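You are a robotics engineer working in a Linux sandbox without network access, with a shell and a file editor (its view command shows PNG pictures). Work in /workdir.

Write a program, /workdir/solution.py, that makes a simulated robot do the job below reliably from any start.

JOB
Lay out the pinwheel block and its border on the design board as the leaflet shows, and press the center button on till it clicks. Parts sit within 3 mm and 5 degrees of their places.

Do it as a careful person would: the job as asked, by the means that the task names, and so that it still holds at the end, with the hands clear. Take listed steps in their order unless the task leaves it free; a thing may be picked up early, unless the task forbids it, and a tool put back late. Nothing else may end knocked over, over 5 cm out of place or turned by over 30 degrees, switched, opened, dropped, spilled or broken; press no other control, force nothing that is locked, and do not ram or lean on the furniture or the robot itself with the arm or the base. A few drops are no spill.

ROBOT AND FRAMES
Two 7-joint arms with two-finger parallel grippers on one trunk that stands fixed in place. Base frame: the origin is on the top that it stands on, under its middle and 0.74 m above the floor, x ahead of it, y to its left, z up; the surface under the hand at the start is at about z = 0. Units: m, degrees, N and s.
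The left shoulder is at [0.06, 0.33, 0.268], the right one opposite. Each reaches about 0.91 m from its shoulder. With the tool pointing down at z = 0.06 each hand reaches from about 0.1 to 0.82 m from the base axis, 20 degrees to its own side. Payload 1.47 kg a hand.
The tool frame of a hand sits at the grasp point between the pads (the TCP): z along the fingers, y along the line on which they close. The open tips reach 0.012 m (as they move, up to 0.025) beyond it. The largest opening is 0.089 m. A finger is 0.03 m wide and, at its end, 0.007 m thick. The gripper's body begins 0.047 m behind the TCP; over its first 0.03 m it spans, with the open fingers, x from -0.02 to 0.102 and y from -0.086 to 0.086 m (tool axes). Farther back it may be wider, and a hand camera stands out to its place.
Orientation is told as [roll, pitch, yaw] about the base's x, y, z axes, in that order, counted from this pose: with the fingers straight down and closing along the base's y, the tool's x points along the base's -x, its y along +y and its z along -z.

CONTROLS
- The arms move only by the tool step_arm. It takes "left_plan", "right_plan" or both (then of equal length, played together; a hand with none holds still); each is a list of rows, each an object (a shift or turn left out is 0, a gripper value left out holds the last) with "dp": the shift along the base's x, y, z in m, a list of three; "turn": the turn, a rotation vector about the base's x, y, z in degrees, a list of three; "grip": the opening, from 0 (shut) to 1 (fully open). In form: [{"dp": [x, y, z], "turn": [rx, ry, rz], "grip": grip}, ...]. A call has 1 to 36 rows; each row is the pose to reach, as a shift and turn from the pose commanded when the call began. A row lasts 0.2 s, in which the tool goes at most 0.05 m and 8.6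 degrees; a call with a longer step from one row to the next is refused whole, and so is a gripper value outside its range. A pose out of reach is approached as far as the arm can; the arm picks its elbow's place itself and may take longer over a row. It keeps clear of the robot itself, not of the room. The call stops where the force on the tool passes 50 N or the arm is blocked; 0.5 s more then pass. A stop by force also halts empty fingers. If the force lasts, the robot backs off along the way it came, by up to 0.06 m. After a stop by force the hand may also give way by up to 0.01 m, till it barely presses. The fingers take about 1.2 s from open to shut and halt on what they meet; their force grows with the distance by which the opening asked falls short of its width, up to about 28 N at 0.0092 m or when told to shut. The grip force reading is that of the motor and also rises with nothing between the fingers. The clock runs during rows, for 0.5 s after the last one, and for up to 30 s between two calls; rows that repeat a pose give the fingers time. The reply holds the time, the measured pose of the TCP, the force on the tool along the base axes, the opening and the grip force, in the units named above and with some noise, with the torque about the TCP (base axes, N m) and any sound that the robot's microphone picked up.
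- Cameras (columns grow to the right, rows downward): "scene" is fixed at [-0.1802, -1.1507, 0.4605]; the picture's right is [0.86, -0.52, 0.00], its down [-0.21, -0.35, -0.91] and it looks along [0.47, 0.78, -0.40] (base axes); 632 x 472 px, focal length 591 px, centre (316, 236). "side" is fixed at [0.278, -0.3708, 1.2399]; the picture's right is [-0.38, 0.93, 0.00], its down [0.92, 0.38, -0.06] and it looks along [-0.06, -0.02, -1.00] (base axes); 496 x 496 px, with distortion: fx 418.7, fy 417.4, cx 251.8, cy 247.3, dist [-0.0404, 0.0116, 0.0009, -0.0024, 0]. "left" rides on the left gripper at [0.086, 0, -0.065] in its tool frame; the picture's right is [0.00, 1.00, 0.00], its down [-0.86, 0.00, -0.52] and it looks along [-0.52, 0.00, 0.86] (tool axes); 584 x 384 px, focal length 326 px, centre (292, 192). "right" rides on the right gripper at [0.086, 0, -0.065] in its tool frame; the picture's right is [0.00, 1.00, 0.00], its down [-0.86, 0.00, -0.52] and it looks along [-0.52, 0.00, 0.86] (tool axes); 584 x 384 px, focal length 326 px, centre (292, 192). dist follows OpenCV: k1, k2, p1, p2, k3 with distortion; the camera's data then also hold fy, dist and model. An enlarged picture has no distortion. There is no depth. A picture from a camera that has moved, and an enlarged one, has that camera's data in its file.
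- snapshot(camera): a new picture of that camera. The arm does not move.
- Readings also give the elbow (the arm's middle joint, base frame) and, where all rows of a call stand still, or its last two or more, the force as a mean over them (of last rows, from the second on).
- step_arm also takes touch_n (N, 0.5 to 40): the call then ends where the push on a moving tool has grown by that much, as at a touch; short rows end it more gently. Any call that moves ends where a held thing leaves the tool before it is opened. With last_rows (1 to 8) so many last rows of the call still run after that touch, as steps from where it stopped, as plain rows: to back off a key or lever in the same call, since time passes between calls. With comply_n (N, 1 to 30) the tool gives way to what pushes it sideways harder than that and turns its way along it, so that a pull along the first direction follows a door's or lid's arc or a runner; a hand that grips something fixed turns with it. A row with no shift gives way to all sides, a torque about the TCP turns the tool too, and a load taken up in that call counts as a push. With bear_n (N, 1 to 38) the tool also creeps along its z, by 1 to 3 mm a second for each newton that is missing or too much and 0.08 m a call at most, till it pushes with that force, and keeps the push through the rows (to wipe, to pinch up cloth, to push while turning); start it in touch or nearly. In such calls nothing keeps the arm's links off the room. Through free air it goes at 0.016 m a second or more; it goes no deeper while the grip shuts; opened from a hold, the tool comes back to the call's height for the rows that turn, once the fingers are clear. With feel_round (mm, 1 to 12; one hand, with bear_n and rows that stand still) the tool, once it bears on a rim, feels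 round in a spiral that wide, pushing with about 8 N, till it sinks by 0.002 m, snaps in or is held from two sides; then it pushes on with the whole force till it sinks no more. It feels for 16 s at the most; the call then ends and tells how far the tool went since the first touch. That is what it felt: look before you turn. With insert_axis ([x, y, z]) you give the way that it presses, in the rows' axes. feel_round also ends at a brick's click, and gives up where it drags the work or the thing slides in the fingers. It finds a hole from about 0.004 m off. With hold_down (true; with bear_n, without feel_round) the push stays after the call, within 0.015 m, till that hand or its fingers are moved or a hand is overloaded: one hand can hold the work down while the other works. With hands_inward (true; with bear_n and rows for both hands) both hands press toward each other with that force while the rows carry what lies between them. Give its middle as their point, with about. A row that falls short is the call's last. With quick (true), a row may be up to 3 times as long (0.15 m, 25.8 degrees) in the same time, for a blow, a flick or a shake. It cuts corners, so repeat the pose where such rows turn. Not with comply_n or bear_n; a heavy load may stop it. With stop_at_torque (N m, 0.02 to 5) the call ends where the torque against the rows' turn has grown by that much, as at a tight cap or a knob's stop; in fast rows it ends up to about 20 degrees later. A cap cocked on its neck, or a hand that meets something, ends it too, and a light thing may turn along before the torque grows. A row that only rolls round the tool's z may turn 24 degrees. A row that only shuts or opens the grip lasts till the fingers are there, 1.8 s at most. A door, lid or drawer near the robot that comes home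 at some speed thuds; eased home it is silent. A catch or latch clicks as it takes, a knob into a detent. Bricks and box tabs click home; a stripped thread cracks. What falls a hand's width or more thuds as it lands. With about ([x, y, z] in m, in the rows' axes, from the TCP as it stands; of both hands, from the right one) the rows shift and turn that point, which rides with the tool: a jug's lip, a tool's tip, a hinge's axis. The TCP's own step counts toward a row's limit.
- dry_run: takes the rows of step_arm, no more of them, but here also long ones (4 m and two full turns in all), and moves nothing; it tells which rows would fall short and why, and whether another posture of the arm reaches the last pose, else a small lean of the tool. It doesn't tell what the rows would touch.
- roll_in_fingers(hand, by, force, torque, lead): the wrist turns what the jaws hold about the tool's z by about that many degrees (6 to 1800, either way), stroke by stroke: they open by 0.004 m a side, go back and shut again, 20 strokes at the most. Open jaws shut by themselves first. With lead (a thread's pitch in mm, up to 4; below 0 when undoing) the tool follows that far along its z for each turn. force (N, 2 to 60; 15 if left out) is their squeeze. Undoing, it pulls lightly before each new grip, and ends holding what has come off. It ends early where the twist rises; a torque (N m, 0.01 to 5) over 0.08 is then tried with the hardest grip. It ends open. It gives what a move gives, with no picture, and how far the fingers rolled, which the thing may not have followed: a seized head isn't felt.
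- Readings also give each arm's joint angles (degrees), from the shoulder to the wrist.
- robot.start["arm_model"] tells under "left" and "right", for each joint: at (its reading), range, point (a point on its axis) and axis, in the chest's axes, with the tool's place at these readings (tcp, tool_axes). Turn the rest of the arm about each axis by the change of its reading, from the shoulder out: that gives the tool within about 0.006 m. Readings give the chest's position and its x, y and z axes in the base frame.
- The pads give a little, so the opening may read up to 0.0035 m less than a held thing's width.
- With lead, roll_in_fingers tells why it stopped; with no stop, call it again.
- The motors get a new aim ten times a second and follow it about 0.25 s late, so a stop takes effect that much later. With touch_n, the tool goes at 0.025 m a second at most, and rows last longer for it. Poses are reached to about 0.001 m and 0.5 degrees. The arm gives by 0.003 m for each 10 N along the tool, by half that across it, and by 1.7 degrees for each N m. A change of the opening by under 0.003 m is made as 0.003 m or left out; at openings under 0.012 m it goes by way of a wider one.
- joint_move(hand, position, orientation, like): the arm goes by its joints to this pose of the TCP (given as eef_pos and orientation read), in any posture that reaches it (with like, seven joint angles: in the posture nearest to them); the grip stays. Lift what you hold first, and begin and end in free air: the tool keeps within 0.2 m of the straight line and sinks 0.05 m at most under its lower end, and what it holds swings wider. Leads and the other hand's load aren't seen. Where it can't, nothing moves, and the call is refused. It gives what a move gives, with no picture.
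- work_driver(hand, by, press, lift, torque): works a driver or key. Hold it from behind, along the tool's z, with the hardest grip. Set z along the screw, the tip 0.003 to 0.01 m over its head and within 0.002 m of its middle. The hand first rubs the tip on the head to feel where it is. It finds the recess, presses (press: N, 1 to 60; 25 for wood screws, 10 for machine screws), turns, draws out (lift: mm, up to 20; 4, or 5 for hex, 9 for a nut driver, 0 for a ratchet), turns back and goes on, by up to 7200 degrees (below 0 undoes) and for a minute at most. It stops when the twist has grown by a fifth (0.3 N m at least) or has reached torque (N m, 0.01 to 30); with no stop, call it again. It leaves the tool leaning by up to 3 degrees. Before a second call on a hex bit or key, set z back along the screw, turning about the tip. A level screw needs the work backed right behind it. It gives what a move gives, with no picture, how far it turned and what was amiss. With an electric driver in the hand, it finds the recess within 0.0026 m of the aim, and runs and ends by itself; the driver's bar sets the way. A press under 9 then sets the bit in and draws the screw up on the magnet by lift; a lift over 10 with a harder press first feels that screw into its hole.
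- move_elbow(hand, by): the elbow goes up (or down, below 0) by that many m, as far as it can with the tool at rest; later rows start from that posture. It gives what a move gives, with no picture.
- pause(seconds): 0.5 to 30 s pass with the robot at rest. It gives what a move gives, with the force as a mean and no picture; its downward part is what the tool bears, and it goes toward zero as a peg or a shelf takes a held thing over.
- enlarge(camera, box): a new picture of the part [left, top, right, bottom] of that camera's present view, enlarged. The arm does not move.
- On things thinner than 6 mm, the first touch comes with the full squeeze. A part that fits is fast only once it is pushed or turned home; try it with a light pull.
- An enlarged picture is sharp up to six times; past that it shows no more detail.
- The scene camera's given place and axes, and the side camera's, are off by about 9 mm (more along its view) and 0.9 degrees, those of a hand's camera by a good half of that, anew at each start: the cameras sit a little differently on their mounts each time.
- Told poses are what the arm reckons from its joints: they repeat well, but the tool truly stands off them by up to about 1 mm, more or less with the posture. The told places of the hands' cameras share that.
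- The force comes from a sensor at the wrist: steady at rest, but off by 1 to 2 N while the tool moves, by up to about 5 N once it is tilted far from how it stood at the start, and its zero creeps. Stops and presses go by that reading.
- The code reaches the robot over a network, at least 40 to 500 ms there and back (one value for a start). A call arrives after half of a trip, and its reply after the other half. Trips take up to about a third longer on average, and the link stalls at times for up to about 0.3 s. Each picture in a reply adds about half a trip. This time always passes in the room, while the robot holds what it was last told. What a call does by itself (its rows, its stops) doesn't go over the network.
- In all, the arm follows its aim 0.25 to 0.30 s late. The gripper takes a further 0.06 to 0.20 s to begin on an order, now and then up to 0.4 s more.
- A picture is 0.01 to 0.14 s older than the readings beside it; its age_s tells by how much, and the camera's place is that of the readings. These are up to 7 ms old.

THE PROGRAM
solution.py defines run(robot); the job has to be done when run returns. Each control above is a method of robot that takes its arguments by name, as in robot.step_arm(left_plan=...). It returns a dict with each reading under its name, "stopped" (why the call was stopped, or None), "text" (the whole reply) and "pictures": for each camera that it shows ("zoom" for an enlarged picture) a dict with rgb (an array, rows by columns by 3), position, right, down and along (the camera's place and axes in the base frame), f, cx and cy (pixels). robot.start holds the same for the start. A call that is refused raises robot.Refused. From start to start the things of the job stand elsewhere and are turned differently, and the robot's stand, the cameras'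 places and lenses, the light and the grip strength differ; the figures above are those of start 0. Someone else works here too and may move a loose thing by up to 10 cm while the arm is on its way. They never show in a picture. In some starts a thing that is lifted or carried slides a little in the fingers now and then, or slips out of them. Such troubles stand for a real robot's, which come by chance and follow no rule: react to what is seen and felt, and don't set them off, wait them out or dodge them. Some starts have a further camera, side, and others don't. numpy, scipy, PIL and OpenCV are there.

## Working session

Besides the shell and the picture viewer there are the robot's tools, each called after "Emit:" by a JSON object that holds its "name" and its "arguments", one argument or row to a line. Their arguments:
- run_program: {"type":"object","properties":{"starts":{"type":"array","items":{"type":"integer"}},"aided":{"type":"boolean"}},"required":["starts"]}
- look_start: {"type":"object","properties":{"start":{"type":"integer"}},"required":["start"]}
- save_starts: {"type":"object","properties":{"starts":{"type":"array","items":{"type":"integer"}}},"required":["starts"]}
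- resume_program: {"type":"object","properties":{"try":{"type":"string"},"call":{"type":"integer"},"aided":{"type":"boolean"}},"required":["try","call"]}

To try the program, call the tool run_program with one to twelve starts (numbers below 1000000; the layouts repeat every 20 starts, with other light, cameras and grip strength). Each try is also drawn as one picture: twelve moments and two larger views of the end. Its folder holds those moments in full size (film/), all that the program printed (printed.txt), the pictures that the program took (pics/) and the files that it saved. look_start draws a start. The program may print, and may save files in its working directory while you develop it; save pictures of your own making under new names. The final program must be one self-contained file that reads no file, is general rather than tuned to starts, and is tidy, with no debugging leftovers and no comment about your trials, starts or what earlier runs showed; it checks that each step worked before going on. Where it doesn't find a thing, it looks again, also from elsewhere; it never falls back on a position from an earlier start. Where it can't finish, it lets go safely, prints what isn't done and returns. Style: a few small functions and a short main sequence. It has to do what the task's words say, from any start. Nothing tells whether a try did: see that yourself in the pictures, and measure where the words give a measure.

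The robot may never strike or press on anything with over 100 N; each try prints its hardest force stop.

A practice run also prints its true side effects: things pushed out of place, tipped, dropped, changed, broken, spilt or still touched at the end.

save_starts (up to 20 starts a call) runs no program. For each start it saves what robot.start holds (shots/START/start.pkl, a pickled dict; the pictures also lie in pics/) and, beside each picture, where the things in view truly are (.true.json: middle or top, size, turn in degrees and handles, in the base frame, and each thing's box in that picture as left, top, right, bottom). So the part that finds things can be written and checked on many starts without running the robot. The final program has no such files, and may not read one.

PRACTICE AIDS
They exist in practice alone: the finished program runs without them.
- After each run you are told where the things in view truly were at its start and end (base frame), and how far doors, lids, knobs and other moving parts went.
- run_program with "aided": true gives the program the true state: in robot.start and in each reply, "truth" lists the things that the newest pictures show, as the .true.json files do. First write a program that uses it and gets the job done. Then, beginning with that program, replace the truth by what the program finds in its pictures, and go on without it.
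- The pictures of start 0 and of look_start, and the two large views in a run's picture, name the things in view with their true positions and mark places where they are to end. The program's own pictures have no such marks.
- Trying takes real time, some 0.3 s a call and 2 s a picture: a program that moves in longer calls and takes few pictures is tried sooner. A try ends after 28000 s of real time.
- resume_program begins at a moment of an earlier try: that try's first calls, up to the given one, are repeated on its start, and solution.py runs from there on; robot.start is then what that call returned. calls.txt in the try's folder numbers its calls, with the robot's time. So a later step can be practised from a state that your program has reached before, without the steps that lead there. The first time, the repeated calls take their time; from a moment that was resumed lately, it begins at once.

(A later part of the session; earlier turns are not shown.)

```bash
cd /workdir && cat build.sh && cat src/a_geometry.py src/b_vision.py
```

```text
#!/bin/bash
cd /workdir
if [ "$1" = final ]; then cat src/[a-e]_*.py | grep -v '#DEV' > solution.py; else cat src/[a-e]_*.py src/z_dev.py | sed "s/__DROPS__/${1:-0}/" > solution.py; fi
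python3 -c "import solution"; rm -rf __pycache__; wc -l solution.py
"""Lays out the pinwheel block and its border on the design board and presses the button on.

Lengths are in metres, angles in radians and poses are 4 x 4 matrices in the base frame.
A hand's frame has its origin at the TCP, z up the fingers and the camera on its -x side.
"""
from collections import namedtuple

import cv2
import numpy as np
from numpy.linalg import inv, norm
from scipy.ndimage import gaussian_filter1d
from scipy.optimize import least_squares, linear_sum_assignment
from scipy.spatial.transform import Rotation

DEG = np.pi / 180


class Trouble(Exception):
    """A step did not go as it should."""


# ---------------------------------------------------------------- poses

def frame(x=0.0, y=0.0, z=0.0, yaw=0.0, lean=0.0):
    """The pose at x, y, z, turned by yaw and then pitched by lean; takes arrays too."""
    x, y, z, yaw, lean = np.broadcast_arrays(x, y, z, yaw, lean)
    c, s, cl, sl, o = np.cos(yaw), np.sin(yaw), np.cos(lean), np.sin(lean), np.zeros(x.shape)
    cells = [c * cl, -s, c * sl, x, s * cl, c, s * sl, y, -sl, o, cl, z, o, o, o, o + 1]
    return np.stack(cells, -1).reshape(x.shape + (4, 4))


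def grid(*axes):
    return [values.ravel() for values in np.meshgrid(*axes, indexing="ij")]


def carry(pose, points):
    """Points given in a pose's frame, in the base frame."""
    return points @ np.swapaxes(pose[..., :3, :3], -1, -2) + pose[..., None, :3, 3]


def nudged(pose, step):
    """The pose shifted by step[:3] and turned about its origin by the rotation vector step[3:]."""
    result = pose.copy()
    result[:3, 3] += step[:3]
    result[:3, :3] = Rotation.from_rotvec(step[3:]).as_matrix() @ pose[:3, :3]
    return result


def step_between(start, end):
    turn = Rotation.from_matrix(end[:3, :3] @ start[:3, :3].T).as_rotvec()
    return np.r_[end[:3, 3] - start[:3, 3], turn]


def line(start, end, stride):
    """Poses along the straight way to the end, at most a stride and 8 degrees apart."""
    step = step_between(start, end)
    count = int(max(norm(step[:3]) / stride, norm(step[3:]) / (8 * DEG))) + 1
    return [nudged(start, step * share) for share in np.arange(1, count + 1) / count]


def raised(pose, height):
    return frame(z=height) @ pose


def apart(a, b):
    return norm(a[..., :2, 3] - b[..., :2, 3], axis=-1)


def yaw_of(pose):
    return np.arctan2(-pose[..., 0, 1], pose[..., 1, 1])


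def level(pose):
    return frame(*pose[:3, 3], yaw_of(pose))


def ramp(value, low, high):
    return np.clip((value - low) / (high - low), 0, 1)


# ---------------------------------------------------------------- the things of the job

INNER, OUTER, RIM = 0.0762, 0.127, 0.139         # the board's ribs and edge, from its centre
FLOOR, RIB_TOP, RIM_TOP, HUB_TOP, PIN_TOP = 0.009, 0.013, 0.015, 0.018, 0.027
PART_TOP, KNOB_TOP, KNOB_RADIUS = 0.009, 0.0225, 0.007
BUTTON_TOP, BUTTON_RADIUS = 0.013, 0.014
CARD_WIDTH, CARD_LENGTH, CARD_SLOPE = 0.425, 0.305, 60 * DEG

# One of the four pockets of each kind, as the leaflet shows them from above.
CELLS = {"red triangle": [(0, 0), (INNER, 0), (INNER, INNER)],
         "black triangle": [(0, 0), (INNER, INNER), (0, INNER)],
         "orange strip": [(INNER, -INNER), (OUTER, -INNER), (OUTER, INNER), (INNER, INNER)],
         "black square": [(INNER, INNER), (OUTER, INNER), (OUTER, OUTER), (INNER, OUTER)]}

# What sets a thing off from its surroundings: weights of red, green and blue, and the most that counts.
DARKER, REDDER, YELLOWER, BROWNER = (-1, 0, 0, 0), (1, -1.3, 0, 9), (0.2, 1, -1.4, 9), (1.5, -1.8, 0, 0.3)

Shape = namedtuple("Shape", "colour contrast corners edges top symmetry places")
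Part = namedtuple("Part", "kind pose fit")


def edge_points(corners, inset, top, bottom, rounding):
    """Rows of x, y, outward normal, top, bottom and rounding along a polygon's sides."""
    rows = []
    for a, b in zip(corners, np.roll(corners, -1, 0)):
        length = norm(b - a)
        count, ends = max(1, int(length / 0.004)), min(0.12, 0.009 / length)
        normal = np.array([b[1] - a[1], a[0] - b[0]]) / length
        for share in ends + (1 - 2 * ends) * (np.arange(count) + 0.5) / count:
            rows.append([*(a + share * (b - a) - inset * normal), *normal, top, bottom, rounding])
    return np.array(rows)


def circle(radius, count):
    angles = (np.arange(count) + 0.5) * 2 * np.pi / count
    return radius * np.c_[np.cos(angles), np.sin(angles)]


def at_height(points, z):
    return np.c_[points, np.full(len(points), z)]


def patch_shape(kind, symmetry):
    """A patch with its knob at the origin, and its places in the board's frame."""
    colour, cell = kind.split()[0], np.array(CELLS[kind])
    corners = cell - cell.mean(0)
    places = frame(yaw=np.arange(4) * 90 * DEG) @ frame(*cell.mean(0), FLOOR)
    edges = edge_points(corners, 0.0006, PART_TOP, 0.0045, 0.001)
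    return Shape(colour, DARKER if colour == "black" else REDDER, corners, edges, PART_TOP, symmetry, places)


def board_shape():
    corners = circle(RIM * 2 ** 0.5, 4)
    edges = [edge_points(corners, 0, RIM_TOP, 0, 0.0005)]
    for turn in frame(yaw=np.arange(4) * 90 * DEG):
        for cell in CELLS.values():
            pocket = np.array(cell[::-1]) @ turn[:2, :2].T
            edges.append(edge_points(pocket, -0.0015, RIB_TOP, FLOOR, 0.0003))
    return Shape("any", BROWNER, corners, np.vstack(edges), RIM_TOP, 4, None)


def laid_shape(laid):
    """The edges of the red and orange parts among those laid, which are given in the board's frame."""
    outlines = [carry(part.pose, at_height(SHAPES[part.kind].corners, 0))[:, :2] for part in laid]
    edges = np.vstack([np.zeros((0, 7))] + [edge_points(outline, 0.0006, HUB_TOP, RIB_TOP, 0.001) for part, outline
                                            in zip(laid, outlines) if SHAPES[part.kind].contrast == REDDER])
    for edge in edges:
        beyond = edge[:2] + 0.003 * edge[2:4]
        if abs(beyond).max() > OUTER or any(cv2.pointPolygonTest(np.float32(o), beyond, False) > 0 for o in outlines):
            edge[5] = HUB_TOP - 0.002
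    return Shape("any", REDDER, None, edges, HUB_TOP, 1, None)


def button_shape():
    corners = circle(BUTTON_RADIUS, 32)
    edges = edge_points(corners, 0, BUTTON_TOP, 0, 0.002)
    return Shape("orange", YELLOWER, corners, edges, BUTTON_TOP, 24, frame(z=[HUB_TOP + 0.001]))


BOARD = board_shape()
SHAPES = {"red triangle": patch_shape("red triangle", 1),           # in the leaflet's order
          "black triangle": patch_shape("black triangle", 1),
          "orange strip": patch_shape("orange strip", 2),
          "black square": patch_shape("black square", 4),
          "button": button_shape()}


def twins(shape, pose):
    """The poses in which the shape looks the same."""
    return pose @ frame(yaw=np.linspace(0, 2 * np.pi, shape.symmetry, endpoint=False))


def nearest_twin(shape, pose, like):
    poses = twins(shape, pose)
    return poses[(poses[:, :3, 0] @ like[:3, 0]).argmax()]


def within(shape, pose, place, distance, angle):
    """Whether the shape lies that near to the place."""
    miss = step_between(place, nearest_twin(shape, pose, place))
    return norm(miss[:3]) < distance and (norm(miss[3:5]) if shape.symmetry > 4 else norm(miss[3:])) < angle


def solids(kind, pose):
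    """The convex pieces of a part, each as its corner points."""
    shape = SHAPES[kind]
    prisms = [(shape.corners, 0, shape.top)]
    if kind != "button":
        prisms.append((circle(KNOB_RADIUS, 8), PART_TOP, KNOB_TOP))
    return [carry(pose, np.vstack([at_height(c, low), at_height(c, high)])) for c, low, high in prisms]


def on_card(across, up):
    """Points of the leaflet's face, in a frame at the middle of its foot."""
    across, up = np.broadcast_arrays(across, up)
    return np.c_[up * np.cos(CARD_SLOPE), across - CARD_WIDTH / 2, up * np.sin(CARD_SLOPE)]


def off_board(board, spots):
    """How far these x, y lie outside the board's edge."""
    return abs((spots - board[:2, 3]) @ board[:2, :2]).max(-1) - RIM


# ---------------------------------------------------------------- pictures

FINGER = np.array([(x * side, y, z) for side in (-1, 1) for x, y, z in
                   [(0.013, 0, -0.025), (0.013, 0.007, -0.025), (0.016, 0.015, -0.008),
                    (0.018, -0.001, 0.035), (0.018, 0.021, 0.035)]])


class Camera:
    """What is learnt about a hand camera: how it sits on its mount and how it shows the table."""

    def __init__(self):
        self.mount = np.eye(4)
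        self.greys = []

    def note_grey(self, rgb):
        pixels = cv2.blur(rgb, (5, 5))[:240:4, ::4].reshape(-1, 3) + 1.0
        red, blue = np.log(pixels[:, 0] / pixels[:, 1]), np.log(pixels[:, 1] / pixels[:, 2])
        self.greys.append(pixels[(abs(red) < 0.25) & (abs(blue) < 0.2) & (pixels[:, 1] > 60)])
        self.grey = np.median(np.vstack(self.greys + [[(128, 128, 128)]]), 0).astype(np.float32)


class View:
    """One picture of a hand camera."""

    def __init__(self, picture, camera, hand, opening):
        self.picture, self.camera, self.hand = picture, camera, hand
        self.told = frame(*picture["position"])
        axes = np.column_stack([picture[axis] for axis in ("right", "down", "along")])
        self.told[:3, :3] = Rotation.from_matrix(axes).as_matrix()
        self.colours, self.board = {}, None
        self.fingers = [carry(hand, (FINGER + (0, opening / 2, 0)) * (1, side, 1)) for side in (-1, 1)]

    @property
    def pose(self):
        return self.told @ self.camera.mount

    @property
    def rgb(self):
        return self.picture["rgb"].astype(np.float32) / self.camera.grey

    def pixels(self, points):
        local = (points - self.pose[:3, 3]) @ self.pose[:3, :3]
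        centre = np.array([self.picture["cx"], self.picture["cy"]]) - 0.5
        return centre + self.picture["f"] * local[..., :2] / np.maximum(local[..., 2:], 0.01)

    def ground(self, pixels, z):
        """Where the rays through these pixels meet the height z."""
        centre = np.array([self.picture["cx"], self.picture["cy"]]) - 0.5
        rays = at_height((pixels - centre) / self.picture["f"], 1) @ self.pose[:3, :3].T
        return self.pose[:3, 3] + rays * (z - self.pose[2, 3]) / np.minimum(rays[:, 2:], -0.1)

    def sample(self, image, points):
        pixels = self.pixels(points).astype(np.float32)
        return np.concatenate([cv2.remap(image, pixels[i:i + 30000], None, cv2.INTER_LINEAR)
                               for i in range(0, len(pixels), 30000)])

    def free(self, covers=()):
        """1 where neither the fingers nor the covering solids are in the way, else 0."""
        mask = np.ones(self.picture["rgb"].shape[:2], np.float32)
        for solid in [*self.fingers, *covers]:
            cv2.fillConvexPoly(mask, cv2.convexHull(self.pixels(solid).round().astype(np.int32)), 0)
        return cv2.erode(mask, np.ones((7, 7)), borderValue=0)

    def colour(self, name):
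        """How much each pixel looks like that colour, from -1 to 1."""
        maps = self.colours
        if not maps:
            r, g, b = cv2.split(cv2.GaussianBlur(self.rgb, (0, 0), 0.8) + 0.03)
            red, yellow = np.log(r / g), np.log(g / b)
            maps["orange"] = ramp(red, 0.4, 0.65) * ramp(yellow, 0.6, 0.95)
            maps["red"] = ramp(red, 0.3, 0.5) * ramp(yellow, 0.5, 0.3)
            maps["black"] = ramp(r, 0.38, 0.26) * ramp(red, 0.5, 0.35)
            maps["wood"] = ramp(yellow, 0.12, 0.25) * ramp(red, 0.03, 0.12) * (1 - sum(maps.values())).clip(0)
            maps["any"] = sum(maps.values()).clip(0, 1)
        return 2 * maps[name] - 1


def match(views, colour, poses, inside, outside, covers=(), weight=0.5):
    """For each pose, from -1 to 1: how well the colour shows on its inside points and not outside."""
    points = carry(poses, np.vstack([inside, outside]))
    total = seen = 0
    for view in views:
        free = view.free(covers)
        values = view.sample(np.dstack([view.colour(colour) * free, free]), points)
        total, seen = total + values[..., 0], seen + values[..., 1]
    shown = total / np.maximum(seen, 1)
    return weight * shown[:, :len(inside)].mean(1) - (1 - weight) * shown[:, len(inside):].mean(1)


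def beside_edges(edges, distance, z):
    return at_height(edges[:, :2] + distance * edges[:, 2:4], z)


def edge_gaps(view, shape, pose, reach, covers):
    """The shape's outline in sight: its points, their normals, the gaps from them to the
    nearest edges in the picture, how clear those edges are and the size of a pixel there."""
    if len(shape.edges) == 0:
        return np.zeros((0, 9))
    eye = carry(inv(pose), view.pose[None, :3, 3])[0]
    spot, normal, (top, bottom, rounding) = shape.edges[:, :2], shape.edges[:, 2:4], shape.edges[:, 4:].T
    facing = ((eye[:2] - spot) * normal).sum(1) > 0
    rounding = np.where(facing, np.minimum(rounding, 0.001), rounding)
    core = np.c_[spot - rounding[:, None] * normal, np.where(facing, bottom + rounding, top - rounding)]
    along = at_height(normal[:, ::-1] * (-1, 1), 0)
    out = np.cross(along, eye - core)
    out /= norm(out, axis=1)[:, None]
    points = carry(pose, core + rounding[:, None] * out)
    seen = view.sample(view.free(covers), points[:, None])[:, 0] > 0.99
    if seen.sum() < 5:
        return np.zeros((0, 9))
    points, out, along = points[seen], out[seen] @ pose[:3, :3].T, along[seen] @ pose[:3, :3].T
    pixel = 1e-4 / norm(view.pixels(points + 1e-4 * out) - view.pixels(points), axis=1)
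    span = max(2.5, reach / np.median(pixel))
    steps = np.arange(-np.ceil(span) - 2, np.ceil(span) + 2.1, 0.5)
    lines = points[:, None] + (pixel[:, None] * steps)[..., None] * out[:, None]
    signal = np.minimum(view.rgb @ np.float32(shape.contrast[:3]), shape.contrast[3])
    profile = sum(view.sample(signal, lines + (k * pixel[:, None] * along)[:, None]) for k in (-1.5, 0, 1.5)) / 3
    drop = -2 * gaussian_filter1d(profile, 1.6, axis=1, order=1)
    best = (drop * np.exp(-0.7 * (steps / span) ** 2))[:, 3:-3].argmax(1) + 3
    before, peak, after = (drop[np.arange(len(best)), best + k] for k in (-1, 0, 1))
    fine = np.clip((before - after) / np.minimum(2 * (before - 2 * peak + after), -1e-9), -1, 1)
    return np.c_[points, out, (steps[best] + 0.5 * fine) * pixel, ramp(peak, 0.008, 0.025), pixel]


def refine(views, shape, pose, reach, height=1e-5, tilt=1e-5, covers=(), also=()):
    """Fits the shape's outline to the edges within reach, and with it further shapes, each with its covers;
    height and tilt tell how unsure the pose is in those. Returns the pose and the share of the outline in sight that lies on an edge."""
    slack, moved = np.array([0.02, 0.02, height, tilt, tilt, 0.3]), np.zeros(6)
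    for reach in np.r_[np.geomspace(reach, 0.001, 4), 0.001]:
        rows = np.vstack([edge_gaps(view, outline, pose, reach, hidden) for view in views
                          for outline, hidden in [(shape, covers), *also]])
        if len(rows) == 0:
            return pose, 0.0
        points, out, (gap, clear, pixel) = rows[:, :3], rows[:, 3:6], rows[:, 6:].T
        slopes = np.c_[out, np.cross(points - pose[:3, 3], out)]
        noise, step = 0.0003 + 0.5 * pixel, np.zeros(6)
        for _ in range(10):
            weight = clear / noise ** 2 / (1 + ((gap - slopes @ step) / np.maximum(reach / 4, noise / 2)) ** 2)
            step = np.linalg.solve((slopes.T * weight) @ slopes + np.diag(slack ** -2),
                                   slopes.T @ (weight * gap) - moved / slack ** 2)
        moved, pose = moved + step, nudged(pose, step)
    return pose, np.mean(clear * (abs(gap - slopes @ step) < noise))


def calibrate(views, board):
    """Fits the cameras' mounts to where the views show the board; returns the board's pose."""
    cameras, sights = list({view.camera: None for view in views}), []
    for view in views:
        if view.sample(view.free(), carry(board, at_height(circle(0.1, 16), 0))[:, None]).mean() > 0.4:
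            rough = refine([view], BOARD, board, 0.012, 0.002, 0.005)[0]
            pose, fit = refine([view], BOARD, rough, 0.004, 0.01, 0.03)
            if fit > 0.6:
                sights.append((view, inv(view.pose) @ pose))
    if len({view.camera for view, _ in sights}) < len(cameras):
        raise Trouble("the board is not in sight")

    def errors(values):
        for camera, step in zip(cameras, values[3:].reshape(-1, 6)):
            camera.mount = nudged(np.eye(4), step)
        board = frame(*values[:2], 0, values[2])
        misses = [step_between(board, view.pose @ seen) / (view.pose[2, 3] / 0.2) for view, seen in sights]
        return np.r_[(misses / np.array([1, 1, 0.3, 2, 2, 2]) * 1000).ravel(), values[3:] / 0.008]

    best = least_squares(errors, np.r_[board[:2, 3], yaw_of(board), np.zeros(6 * len(cameras))],
                         loss="soft_l1", x_scale=0.001).x
    errors(best)
    return frame(*best[:2], 0, best[2])


def find_board(views):
    """A rough pose of the board: the square of its size that stands out most from the table."""
    rim = edge_points(BOARD.corners, 0, 0, 0, 0)[::8]
    inside = np.vstack([beside_edges(rim, -d, RIM_TOP) for d in (0.015, 0.07)])
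    outside = beside_edges(rim, 0.015, 0.005)
    poses = frame(*grid(np.arange(0.15, 0.65, 0.02), np.arange(-0.6, 0.6, 0.02), 0, np.arange(-40, 50, 10) * DEG))
    rough = poses[match(views, "any", poses, inside, outside).argmax()]
    near = np.arange(-0.02, 0.021, 0.004)
    poses = rough @ frame(*grid(near, near, 0, np.arange(-10, 11, 2) * DEG))
    inside, outside = beside_edges(rim, -0.008, RIM_TOP), beside_edges(rim, 0.008, 0.005)
    return poses[match(views, "any", poses, inside, outside).argmax()]


def find_leaflet(views, board):
    """The pose of the leaflet's foot behind the board, by its drawings."""
    drawings = [(0.06, 0.065, 0.04), (0.165, 0.071, 0.025), (0.266, 0.058, 0.042), (0.37, 0.058, 0.02),
                (0.057, 0.193, 0.015), (0.368, 0.193, 0.02)]
    inside = np.vstack([on_card(*(np.array(grid(*[[-half, 0, half]] * 2)).T + middle).T)
                        for *middle, half in drawings])
    outside = np.vstack([on_card(*grid([0.004, 0.113, 0.212, 0.322, 0.42], np.linspace(0.02, 0.23, 7))),
                         on_card(np.linspace(0.02, 0.4, 12), 0.147)])
    best = frame(*board[:2, 3]) @ frame(RIM + 0.09)
    for reach in ((0.10, 0.35, 15 * DEG), (0.015, 0.015, 4 * DEG)):
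        counts = (17, 57, 9) if reach[0] > 0.05 else (9, 9, 9)
        x, y, yaw = (np.linspace(-r, r, n) for r, n in zip(reach, counts))
        poses = best @ frame(*grid(x, y, 0, yaw))
        scores = match(views, "any", poses, inside, outside)
        best = poses[scores.argmax()]
    if scores.max() < 0.3:
        raise Trouble("the leaflet is not in sight")
    return best


def middle_points(kind):
    """Points round a part's middle that show its colour, and points that do not."""
    if kind == "button":
        return at_height(circle(0.01, 12), BUTTON_TOP), at_height(circle(0.026, 12), BUTTON_TOP / 2)
    return at_height(circle(0.016, 16), PART_TOP), at_height(circle(0.004, 6), KNOB_TOP - 0.002)


def colour_fit(views, shape, poses, covers):
    inside, outside = (beside_edges(shape.edges, d, shape.top * 0.8) for d in (-0.004, 0.005))
    inside = np.vstack([inside] + [at_height(shape.corners * 0.78, shape.top)] * 3)
    return match(views, shape.colour, poses, inside, outside, covers, weight=0.75)


def offset_from(view, kind, place, covers):
    """How far the knob, or the button, shows from that place, and how clearly it shows."""
    shape, near, ring = SHAPES[kind], np.arange(-0.006, 0.0061, 0.0005), circle(1, 32)
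    radius, low, high = (BUTTON_RADIUS, 0, BUTTON_TOP) if kind == "button" else (KNOB_RADIUS, PART_TOP, KNOB_TOP)
    facing = ring @ carry(inv(place), view.pose[None, :3, 3])[0, :2] > 0
    inner, outer = (np.c_[ring * (radius + d), np.where(facing, low, high - 0.002)] for d in (-0.001, 0.001))
    poses = place @ frame(*grid(near, near))
    scores = match([view], shape.colour, poses, *((inner, outer) if kind == "button" else (outer, inner)), covers)
    best = poses[scores > scores.max() - 0.03].mean(0)
    face = match([view], shape.colour, place[None], beside_edges(shape.edges, -0.005, shape.top), inner, covers, 1)
    return apart(best, place), min(scores.max(), face[0])


def peaks(poses, scores, least):
    """The poses that score best in their neighbourhood, best first."""
    while len(scores) and scores.max() > least:
        pose = poses[scores.argmax()]
        scores = np.where(apart(poses, pose) < 0.022, least, scores)
        yield pose


def find_parts(view, kind, board, covers):
    """The parts of that kind that the view shows lying flat on the table."""
    shape, near = SHAPES[kind], np.arange(-0.006, 0.0061, 0.002)
    middle = view.colour("orange" if kind == "button" else "wood") * view.free(covers)
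    spots = view.ground(np.argwhere(middle[::2, ::2] > 0)[:, ::-1] * 2, BUTTON_TOP if kind == "button" else KNOB_TOP)
    spots = np.unique((spots[:, :2] / 0.002).round(), axis=0) * 0.002
    spots = spots[(norm(spots - view.pose[:2, 3], axis=1) < 1.6 * view.pose[2, 3]) & (off_board(board, spots) > 0.01)]
    if len(spots) == 0:
        return
    poses = frame(*spots.T)
    for spot in peaks(poses, match([view], shape.colour, poses, *middle_points(kind), covers), 0.45):
        trials = spot @ frame(*grid(near, near, 0, np.arange(0, 360 / shape.symmetry, 6) * DEG))
        fits = colour_fit([view], shape, trials, covers)
        if fits.max() > 0.6:
            pose, edge_fit = refine([view], shape, trials[fits.argmax()], 0.004, covers=covers)
            yield Part(kind, pose, (edge_fit + fits.max()) / 2)


def find_fallen(views, kind, spot, covers):
    """The parts of that kind near that x, y, however they lie on other things, from several views."""
    shape, near = SHAPES[kind], np.arange(-0.12, 0.121, 0.003)
    poses = frame(*spot) @ frame(*grid(near, near, np.arange(0, 0.04, 0.003)))
    scores = match(views, shape.colour, poses, *middle_points(kind), covers)
    side, tilt, yaw = grid(np.arange(0, 360, 30), [0, 8, 16, 24, 32], np.arange(0, 360 / shape.symmetry, 8))
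    turns = frame(z=0.015, yaw=side * DEG, lean=tilt * DEG) @ frame(z=-0.015, yaw=(yaw - side) * DEG)
    for middle in peaks(poses, scores, 0.55):
        fits = colour_fit(views, shape, middle @ turns, covers) - tilt / 1000
        if fits.max() < 0.55:
            continue
        tries = [refine(views, shape, middle @ turns[best], 0.005, 0.004, 0.15, covers) for best in (-fits).argsort()[:6]]
        pose, edge_fit = max(tries, key=lambda found: found[1])
        log('  fallen', middle[:3, 3] * 1e3, scores[(norm(poses[:, :3, 3] - middle[:3, 3], axis=1) < 1e-6)], fits.max(), edge_fit, pose[:3, 3] * 1e3, np.arccos(pose[2, 2]) / DEG)  #DEV
        yield Part(kind, pose, (edge_fit + fits.max()) / 2)
```

```bash
cd /workdir && cat src/c_motion.py src/d_job.py
```

```text
# ---------------------------------------------------------------- room for the arms

SHOULDERS = {"left": np.array([0.06, 0.33]), "right": np.array([0.06, -0.33])}
SHOULDER_HEIGHT, FINGER_TIP, WRIST, WRIST_OFFSET, FULL_OPENING = 0.268, 0.0245, 0.247, 0.076, 0.089
POSTS = [(0.06, 0.33, 0.058), (0.06, -0.33, 0.058), (-0.03, 0.0, 0.065)]       # arm bases and mast
HAND_BALLS = np.array([(0, 0, -0.005, 0.025), (0, 0.043, 0.05, 0.025), (0, -0.043, 0.05, 0.025),
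                       (0, 0.022, 0.105, 0.035), (0, -0.022, 0.105, 0.035), (0.028, 0, 0.105, 0.03),
                       (-0.09, 0, 0.08, 0.03), (0, 0, 0.17, 0.045), (0, 0, 0.24, 0.05)])
HIGH, TOO_HARD = 0.39, 30


def polar(hand, pose):
    """Radius and bearing from the shoulder, height, twist of the wrist and lean of a hand's pose."""
    x, y = np.moveaxis(pose[..., :2, 3] - SHOULDERS[hand], -1, 0)
    bearing = np.arctan2(y, x)
    twist = (yaw_of(pose) - bearing) % (2 * np.pi)
    return np.stack([np.hypot(x, y), bearing, pose[..., 2, 3], twist, -np.arcsin(pose[..., 2, 0])], -1)


def from_polar(hand, state):
    radius, bearing, z, twist, lean = np.moveaxis(state, -1, 0)
    x, y = SHOULDERS[hand]
    return frame(x + radius * np.cos(bearing), y + radius * np.sin(bearing), z, bearing + twist, lean)


def through(states, count):
    """States along straight legs between the given ones (the last axis but one), count a leg."""
    legs = np.linspace(states[..., :-1, :], states[..., 1:, :], count, axis=-2)
    return legs.reshape(states.shape[:-2] + (-1, 5))


def rows_needed(states):
    """How many rows each step between neighbouring states takes."""
    radius, bearing, z, twist, lean = np.moveaxis(np.diff(states, axis=-2), -1, 0)
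    shift = norm([radius, bearing * states[..., 1:, 0], z], axis=0)
    return np.maximum(shift / 0.04, np.hypot(bearing + twist, lean) / (7.5 * DEG))


def effort(hand, start, end):
    """The length of a move, on the scale of Room.strain."""
    return 0.025 * rows_needed(np.stack(np.broadcast_arrays(polar(hand, start), polar(hand, end)), -2))[..., 0]


class Room:
    """Where the hands may go: clear of the leaflet and the robot, and low only over the job's things."""

    def __init__(self):
        self.leaflet, self.sides, self.depth = None, (-1.0, 1.0), 1.0
        self.failures = {hand: [] for hand in SHOULDERS}

    def card(self):
        corners = on_card([0, CARD_WIDTH, CARD_WIDTH, 0], [0, 0, CARD_LENGTH, CARD_LENGTH])
        return carry(self.leaflet, corners)

    def take_in(self, spots):
        """Makes the low ground reach a little beyond these x, y."""
        self.sides = (spots[:, 1].min() - 0.11, spots[:, 1].max() + 0.11)
        self.depth = max(self.leaflet[0, 3] + 0.19, spots[:, 0].max() + 0.06)

    def distance(self, points):
        x, y, z = np.moveaxis(points, -1, 0)
        gaps = [np.maximum(np.hypot(x - px, y - py) - radius, z - 0.3) for px, py, radius in POSTS]
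        gaps += [self.depth - x, np.maximum(np.minimum(y - self.sides[0], self.sides[1] - y), z - 0.31)]
        if self.leaflet is not None:
            x, y, z = np.moveaxis((points - self.leaflet[:3, 3]) @ self.leaflet[:3, :3], -1, 0)
            face = np.maximum(z * np.cos(CARD_SLOPE) - x * np.sin(CARD_SLOPE), z - CARD_LENGTH * np.sin(CARD_SLOPE))
            side = abs(y) - CARD_WIDTH / 2
            gaps.append(np.where(np.minimum(face, side) > 0, np.hypot(face, side), np.maximum(face, side)))
        return np.min(gaps, axis=0)

    def strain(self, hand, poses, load=()):
        """How awkward these poses are for the arm: 0 if easy, over TOO_HARD if not to be tried."""
        balls = np.vstack([HAND_BALLS] + [(*corner, -0.01) for corner in load])
        centres = carry(poses, balls[:, :3])
        wrist = poses[..., :3, 3] + WRIST * poses[..., :3, 2] - (*SHOULDERS[hand], SHOULDER_HEIGHT)
        radius = norm(wrist[..., :2], axis=-1)
        joint = poses[..., :3, 3] + WRIST * poses[..., :3, 2] - WRIST_OFFSET * wrist * (1, 1, 0) / radius[..., None]
        gap = np.minimum((self.distance(centres) - balls[:, 3]).min(-1), self.distance(joint) - 0.06)
        folded = np.hypot(radius - WRIST_OFFSET, wrist[..., 2])
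        twist, lean = np.moveaxis(polar(hand, poses)[..., 3:], -1, 0)
        other = norm(poses[..., :2, 3] - SHOULDERS[hand] * (1, -1), axis=-1)
        excess = [(0.27 - other) / 0.02, (radius - 0.45) / 0.2, (0.03 - gap) / 0.005, (0.16 - folded) / 0.006, (folded - 0.6) / 0.007,
                  (abs(twist - np.pi) - 140 * DEG) / (4 * DEG), lean / (12 * DEG), -lean / (9 * DEG)]
        again = sum(np.exp(-(apart(poses, pose) / 0.04) ** 2 - 8 * (1 - poses[..., :3, 0] @ pose[:3, 0]))
                    for pose in self.failures[hand])
        return (np.clip(excess, 0, None) ** 2).sum(0) + 12 * again

    def route(self, hand, start, end, load=()):
        """Poses, one a row, along the easiest of many ways between two poses."""
        a, b = polar(hand, start), polar(hand, end)
        chance = np.random.default_rng(0)
        vias = a + (b - a) * np.sort(chance.uniform(-0.2, 1.2, (400, 2, 5)).clip(0, 1), axis=1)
        vias[..., :2] += chance.normal(0, (0.09, 0.2), (400, 2, 2))
        vias[0] = np.linspace(a, b, 4)[1:3]
        ways = through(np.concatenate([np.tile(a, (400, 1, 1)), vias, np.tile(b, (400, 1, 1))], axis=1), 20)
        strain = self.strain(hand, from_polar(hand, ways), load)
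        rows = rows_needed(ways)
        best = ((rows * (1 + strain[:, 1:])).sum(1) + strain.max(1)).argmin()
        if strain[best].max() > max(TOO_HARD, *strain[best, [0, -1]]) + 5:
            raise Trouble("there is no clear way for the arm")
        done = np.r_[0, rows[best].cumsum()]
        marks = np.linspace(0, done[-1], int(done[-1]) + 2)[1:]
        return from_polar(hand, np.stack([np.interp(marks, done, values) for values in ways[best].T], -1))


# ---------------------------------------------------------------- moving and looking

class Arms:
    """The robot's controls in terms of poses; one hand works while the other is parked."""

    def __init__(self, robot, room):
        self.robot, self.room, self.reply, self.hand = robot, room, robot.start, "left"
        self.robot = Spy(robot)  #DEV
        self.aims = {hand: self.measured(hand) for hand in SHOULDERS}
        self.cameras = {hand: Camera() for hand in SHOULDERS}

    def measured(self, hand):
        pose = frame(*self.reply[hand + "_eef_pos"])
        pose[:3, :3] = Rotation.from_euler("xyz", self.reply[hand + "_orientation"], degrees=True).as_matrix()
        return pose

    @property
    def pose(self):
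        return self.measured(self.hand)

    @property
    def opening(self):
        return self.reply[self.hand + "_gripper_width"]

    def note(self, reply):
        self.reply = reply

    def rows(self, poses, **extra):
        """Rows to these poses from the present aim, their turns counted on past half a turn."""
        rows, last = [], np.zeros(3)
        for pose in poses:
            shift, turn = np.split(step_between(self.aims[self.hand], pose), 2)
            if norm(turn - last) > np.pi:
                turn -= 2 * np.pi * turn / norm(turn)
            last = turn
            rows.append({"dp": shift.tolist(), "turn": (turn / DEG).tolist(), **extra})
        return {self.hand + "_plan": rows}

    def follow(self, poses, opening=None, stride=0.045, **options):
        """Goes through the poses; returns why the arm stopped early, or None."""
        extra = {} if opening is None else {"grip": opening / FULL_OPENING}
        way = [self.aims[self.hand]]
        for pose in poses:
            way += line(way[-1], pose, stride)
        for chunk in np.array_split(np.array(way[1:] + way[-1:]), len(way) // 22 + 1):
            self.note(self.robot.step_arm(**self.rows(chunk, **extra), **options))
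            miss = step_between(chunk[-1], self.pose)
            if self.reply["stopped"]:
                self.aims[self.hand] = self.pose
                if "left the tool" in self.reply["stopped"]:
                    raise Trouble("the part slipped out of the fingers")
                return self.reply["stopped"]
            self.aims[self.hand] = nudged(chunk[-1], 0.25 * miss) if norm(miss[:3]) < 0.002 else chunk[-1]
        return None

    def trouble(self, what, pose):
        """The trouble to raise when a pose did not work; later plans keep away from that pose."""
        self.room.failures[self.hand].append(pose)
        self.aims[self.hand] = self.pose
        return Trouble(what)

    def go(self, poses, opening=None):
        """Goes through the poses in free air and makes sure that the hand got there."""
        stopped = self.follow(poses, opening)
        miss = step_between(poses[-1], self.pose)
        if stopped or norm(miss[:3]) > 0.006 or norm(miss[3:]) > 4 * DEG:
            log('  short', miss * 1e3, self.reply['text'][-200:], {k: v for k, v in self.reply.items() if ' hand' in k})  #DEV
            raise self.trouble(stopped or "the arm fell short of its aim", poses[-1])

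    def shift(self, end, opening=None):
        self.go([end], opening)

    def travel(self, end, opening=None, load=()):
        self.go([*self.room.route(self.hand, self.aims[self.hand], end, load)[:-1], end], opening)
        log('  J', self.hand, polar(self.hand, self.pose) / (1, DEG, 1, DEG, DEG), [int(j) for j in self.reply[self.hand + '_joint angles']], self.reply[self.hand + '_elbow'])  #DEV

    def feel(self, end, force=3, stride=0.004):
        """Goes slowly toward the pose; True if the hand touched something on the way."""
        return bool(self.follow([end], stride=stride, touch_n=force))

    def grip(self, opening):
        self.reply = self.robot.step_arm(**{self.hand + "_plan": [{"grip": opening / FULL_OPENING}]})

    def rise(self, height):
        if self.pose[2, 3] < height - 0.005:
            self.shift(raised(self.aims[self.hand], height - self.pose[2, 3]))

    def swing(self, bearing, twist):
        """Rises and swings round to that bearing by the joints, which sets the elbow upright."""
        radius, start, z, start_twist, _ = polar(self.hand, self.pose)
        if z < HIGH - 0.03:
            self.travel(from_polar(self.hand, np.array([np.clip(radius, 0.32, 0.45), start, HIGH, start_twist, 0])))
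        twist = np.clip(twist, 40 * DEG, 320 * DEG)
        end = from_polar(self.hand, np.array([0.37, bearing, HIGH, twist, 0]))
        side = -np.sign(SHOULDERS[self.hand][1])
        like = [side * bearing / DEG, -19, 0, 108, 0, 91, side * (180 - twist / DEG)]
        try:
            self.reply = self.robot.joint_move(hand=self.hand, position=end[:3, 3].tolist(),
                                               orientation=[0, 0, yaw_of(end) / DEG], like=like)
            self.aims[self.hand] = self.pose
            log('  swing', self.hand, self.reply['stopped'], step_between(end, self.pose) * 1e3, [int(j) for j in self.reply[self.hand + '_joint angles']], self.reply['time_s'])  #DEV
        except self.robot.Refused:
            log('  swing refused')  #DEV
            self.travel(end)

    def park(self):
        self.swing(np.sign(SHOULDERS[self.hand][1]) * 80 * DEG, polar(self.hand, self.pose)[3])

    def get_ready(self):
        """Raises both hands and parks the left one."""
        for self.hand in ("right", "left"):
            self.rise(HIGH)
        self.park()
        self.hand = "right"

    def hands(self):
        """Both hands, the working one first."""
        return sorted(SHOULDERS, key=lambda hand: hand != self.hand)

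    def use(self, hand, pose, afresh=False):
        """Makes this hand the working one, with its arm in a good posture to go to the pose."""
        if hand != self.hand:
            self.park()
            self.hand, afresh = hand, True
        _, bearing, _, twist, _ = polar(hand, pose)
        if afresh or abs(self.reply[hand + "_joint angles"][2]) > 70:
            self.swing(np.clip(bearing, -55 * DEG, 55 * DEG), twist)

    def settle(self):
        self.reply = self.robot.pause(seconds=0.5)

    def look(self):
        self.settle()
        picture = self.robot.snapshot(camera=self.hand)["pictures"][self.hand]
        note_picture(self)  #DEV
        return View(picture, self.cameras[self.hand], self.pose, self.opening)


# ---------------------------------------------------------------- what lies where

SWEEP = [(0.36, 0.55, 180), (0.38, 0.42, 90), (0.38, 0.08, 90), (0.34, 0.12, 180), (0.36, 0.0, 10)]
SWEEP_HEIGHT, LOOK_HEIGHT, CARRY_HEIGHT = 0.38, 0.08, 0.045


def lies_flat(part):
    return part.pose[2, 3] < 0.0035 and part.pose[2, 2] > np.cos(5 * DEG)


class Table:
    """What is known of the things on the table, and the looks that find it out."""

    def __init__(self, arms):
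        self.arms, self.room = arms, arms.room
        self.board = None           # its pose
        self.stale = True           # whether the whole table has to be looked at
        self.loose = []             # the parts that are still to be laid
        self.laid = set()           # kind and number of each place that is filled
        self.surveys = 0

    def places(self, kind):
        """The places of that kind that are still empty, by their number."""
        return {n: self.board @ place for n, place in enumerate(SHAPES[kind].places) if (kind, n) not in self.laid}

    def due(self):
        """The kind that the leaflet has next, or None when all is laid."""
        return next((kind for kind in SHAPES if self.missing(kind) > 0), None)

    def missing(self, kind):
        return len(SHAPES[kind].places) - sum(laid == kind for laid, _ in self.laid)

    def unseen(self, kind):
        return self.missing(kind) - sum(part.kind == kind for part in self.loose)

    def laid_parts(self):
        return [Part(kind, self.board @ SHAPES[kind].places[n], 1) for kind, n in self.laid]

    def knobs(self):
        return [solids(part.kind, part.pose)[-1] for part in self.laid_parts()]

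    def covers(self, parts=()):
        return [self.room.card()] + [solid for part in parts for solid in solids(part.kind, part.pose)]

    def sweep(self, ahead):
        """Pictures of the whole table from high up, with both hands."""
        arms, views = self.arms, []
        for hand in arms.hands():
            side = np.sign(SHOULDERS[hand][1])
            poses = [frame(x + ahead, y * side, SWEEP_HEIGHT, yaw * side * DEG) for x, y, yaw in SWEEP]
            arms.use(hand, poses[0], afresh=True)
            for pose in poses:
                arms.travel(pose, 0)
                views.append(arms.look())
                views[-1].camera.note_grey(views[-1].picture["rgb"])
        return views

    def look_around(self, spot, height, count):
        """Pictures of that x, y by the working hand, each from another side."""
        arms, views = self.arms, []
        back, yaw, lean = grid([0.02, 0.07], np.arange(0, 360, 15) * DEG, np.array([0, -12, -24]) * DEG)
        poses = frame(*spot, height, yaw) @ frame(-back + height * np.tan(lean), lean=lean)
        cost = self.room.strain(arms.hand, poses)
        for _ in range(count):
            arms.travel(poses[(cost + effort(arms.hand, arms.pose, poses)).argmin()], 0)
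            views.append(arms.look())
            cost += 3 * np.clip(0.7 + np.cos(yaw - yaw_of(arms.pose)), 0, None)
        return views

    def survey(self):
        """Finds the board, the leaflet and the parts."""
        self.stale, self.surveys = True, self.surveys + 1
        views = self.sweep((-0.04, 0.0, 0.07)[self.surveys % 3])
        board = find_board(views)
        if self.laid:
            self.board = nearest_twin(BOARD, board, self.board)
            self.note_board(self.look_around(board[:2, 3], 0.16, 2), reach=0.012)
        else:
            self.board = self.fit_cameras(views, board)
        self.room.leaflet = find_leaflet(views, self.board)
        self.note_loose(views)
        self.room.take_in(np.array([self.board[:2, 3]] + [part.pose[:2, 3] for part in self.loose]))
        self.stale = False
        log('survey', self.board[:2, 3] * 1e3, yaw_of(self.board) / DEG, self.room.leaflet[:2, 3], len(self.loose), sorted(p.fit for p in self.loose)[:3], len(self.laid))  #DEV

    def fit_cameras(self, views, board):
        """Fits the cameras' mounts on the empty board, seen from high up and close by; returns its pose."""
        board, close = calibrate(views, board), []
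        self.room.leaflet = find_leaflet(views, board)
        self.room.take_in(carry(board, at_height(BOARD.corners * 1.5, 0)))
        for hand in self.arms.hands():
            self.arms.use(hand, board)
            close += self.look_around(board[:2, 3], 0.12, 3)
        return calibrate(views + close, board)

    def note_board(self, views, others=(), reach=0.005):
        """Measures the board in each view, and shifts the views to agree with the last."""
        laid = laid_shape([Part(kind, SHAPES[kind].places[n], 1) for kind, n in self.laid if kind != "button"])
        for view in views:
            board, fit = refine([view], BOARD, self.board, reach, covers=self.covers([*self.laid_parts(), *others]),
                                also=[(laid, self.covers(others) + self.knobs())])
            log('  board', step_between(self.board, board)[:2] * 1e3, step_between(self.board, board)[5] / DEG, fit)  #DEV
            view.board = board if fit > 0.5 else None
        views = [view for view in views if view.board is not None]
        if not views:
            self.stale = True
            raise Trouble("the board is no longer where it was")
        self.board = views[-1].board
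        for view in views:
            view.told = self.board @ inv(view.board) @ view.told

    def sits(self, views, kind, number):
        """Whether the view that shows it best has a part of that kind sitting in that place."""
        place = self.board @ SHAPES[kind].places[number]
        knobs = [solids(part.kind, part.pose)[-1] for part in self.laid_parts() if apart(part.pose, place) > 0.01]
        offset, clear = max((offset_from(view, kind, place, knobs) for view in views), key=lambda seen: seen[1])
        log(' sits', kind, number, offset * 1e3, clear)  #DEV
        return offset < 0.0026 and clear > 0.5

    def amiss(self):
        """Goes over all laid parts; returns kind and number of one that does not sit in its place."""
        views = self.look_around(self.board[:2, 3], 0.16, 3)
        self.note_board(views)
        for kind, number in sorted(self.laid):
            if not self.sits(views, kind, number):
                close = self.look_around((self.board @ SHAPES[kind].places[number])[:2, 3], 0.12, 2)
                self.note_board(close)
                if not self.sits(close, kind, number):
                    return kind, number
        return None

    def note_loose(self, views, found=()):
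        """Brings the list of loose parts up to date with these views."""
        kinds, covers = [kind for kind in SHAPES if self.missing(kind)], self.covers()
        seen = [part for view in views for kind in kinds for part in find_parts(view, kind, self.board, covers)]
        for part in self.loose:
            outline = carry(part.pose, at_height(SHAPES[part.kind].corners, PART_TOP))[:, None]
            if not any(view.sample(view.free(covers), outline).min() > 0.5 for view in views):
                seen.append(part._replace(fit=0.701))
        self.loose = list(found)
        for part in sorted(seen, key=lambda part: -part.fit):
            alone = all(apart(part.pose, other.pose) > 0.025 for other in self.loose)
            if part.fit > 0.7 and alone and self.unseen(part.kind) > 0:
                self.loose.append(part)

    def fallen(self, views, kind, spot):
        """The part of that kind near that x, y that lies on other things, in a list, if there is one."""
        laid = self.laid_parts()
        covers = self.covers() + self.knobs()
        found = [part for part in find_fallen(views, kind, spot, covers) if part.fit > 0.6 and not lies_flat(part)
                 and all(norm((part.pose - other.pose)[:3, 3]) > 0.008 for other in laid)]
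        return sorted(found, key=lambda part: -part.fit)[:1]

    def search(self, kind, spot):
        """Looks for a part round that x, y: from close by, from higher up and at last everywhere."""
        self.loose = [part for part in self.loose if lies_flat(part) and norm(part.pose[:2, 3] - spot) > 0.02]
        for height in (0.12, 0.24):
            views = self.look_around(spot, height, 3)
            if off_board(self.board, spot) < 0.03:
                self.note_board(views)
            self.note_loose(views, self.fallen(views, kind, spot))
            if self.unseen(kind) <= 0:
                return
        self.stale = True

    def bare_poses(self, kind):
        """Poses in which the part would lie on the table, clear of everything."""
        low, high = self.room.sides
        spots = np.column_stack(grid(np.arange(0.15, 0.6, 0.03), np.arange(low + 0.11, high - 0.11, 0.03)))
        gaps = [off_board(self.board, spots) - 0.1 * self.stale, self.room.distance(at_height(spots, 0))]
        for part in self.loose:
            outline = carry(part.pose, beside_edges(SHAPES[part.kind].edges, 0.004, 0))
            gaps.append(norm(spots[:, None] - outline[:, :2], axis=-1).min(1))
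        gap = np.min(gaps, axis=0)
        spots = spots[gap >= min(gap.max(), norm(SHAPES[kind].corners, axis=1).max() + 0.02)]
        return (frame(*spots.T)[:, None] @ frame(yaw=np.arange(0, 360, 15) * DEG)).reshape(-1, 4, 4)
```

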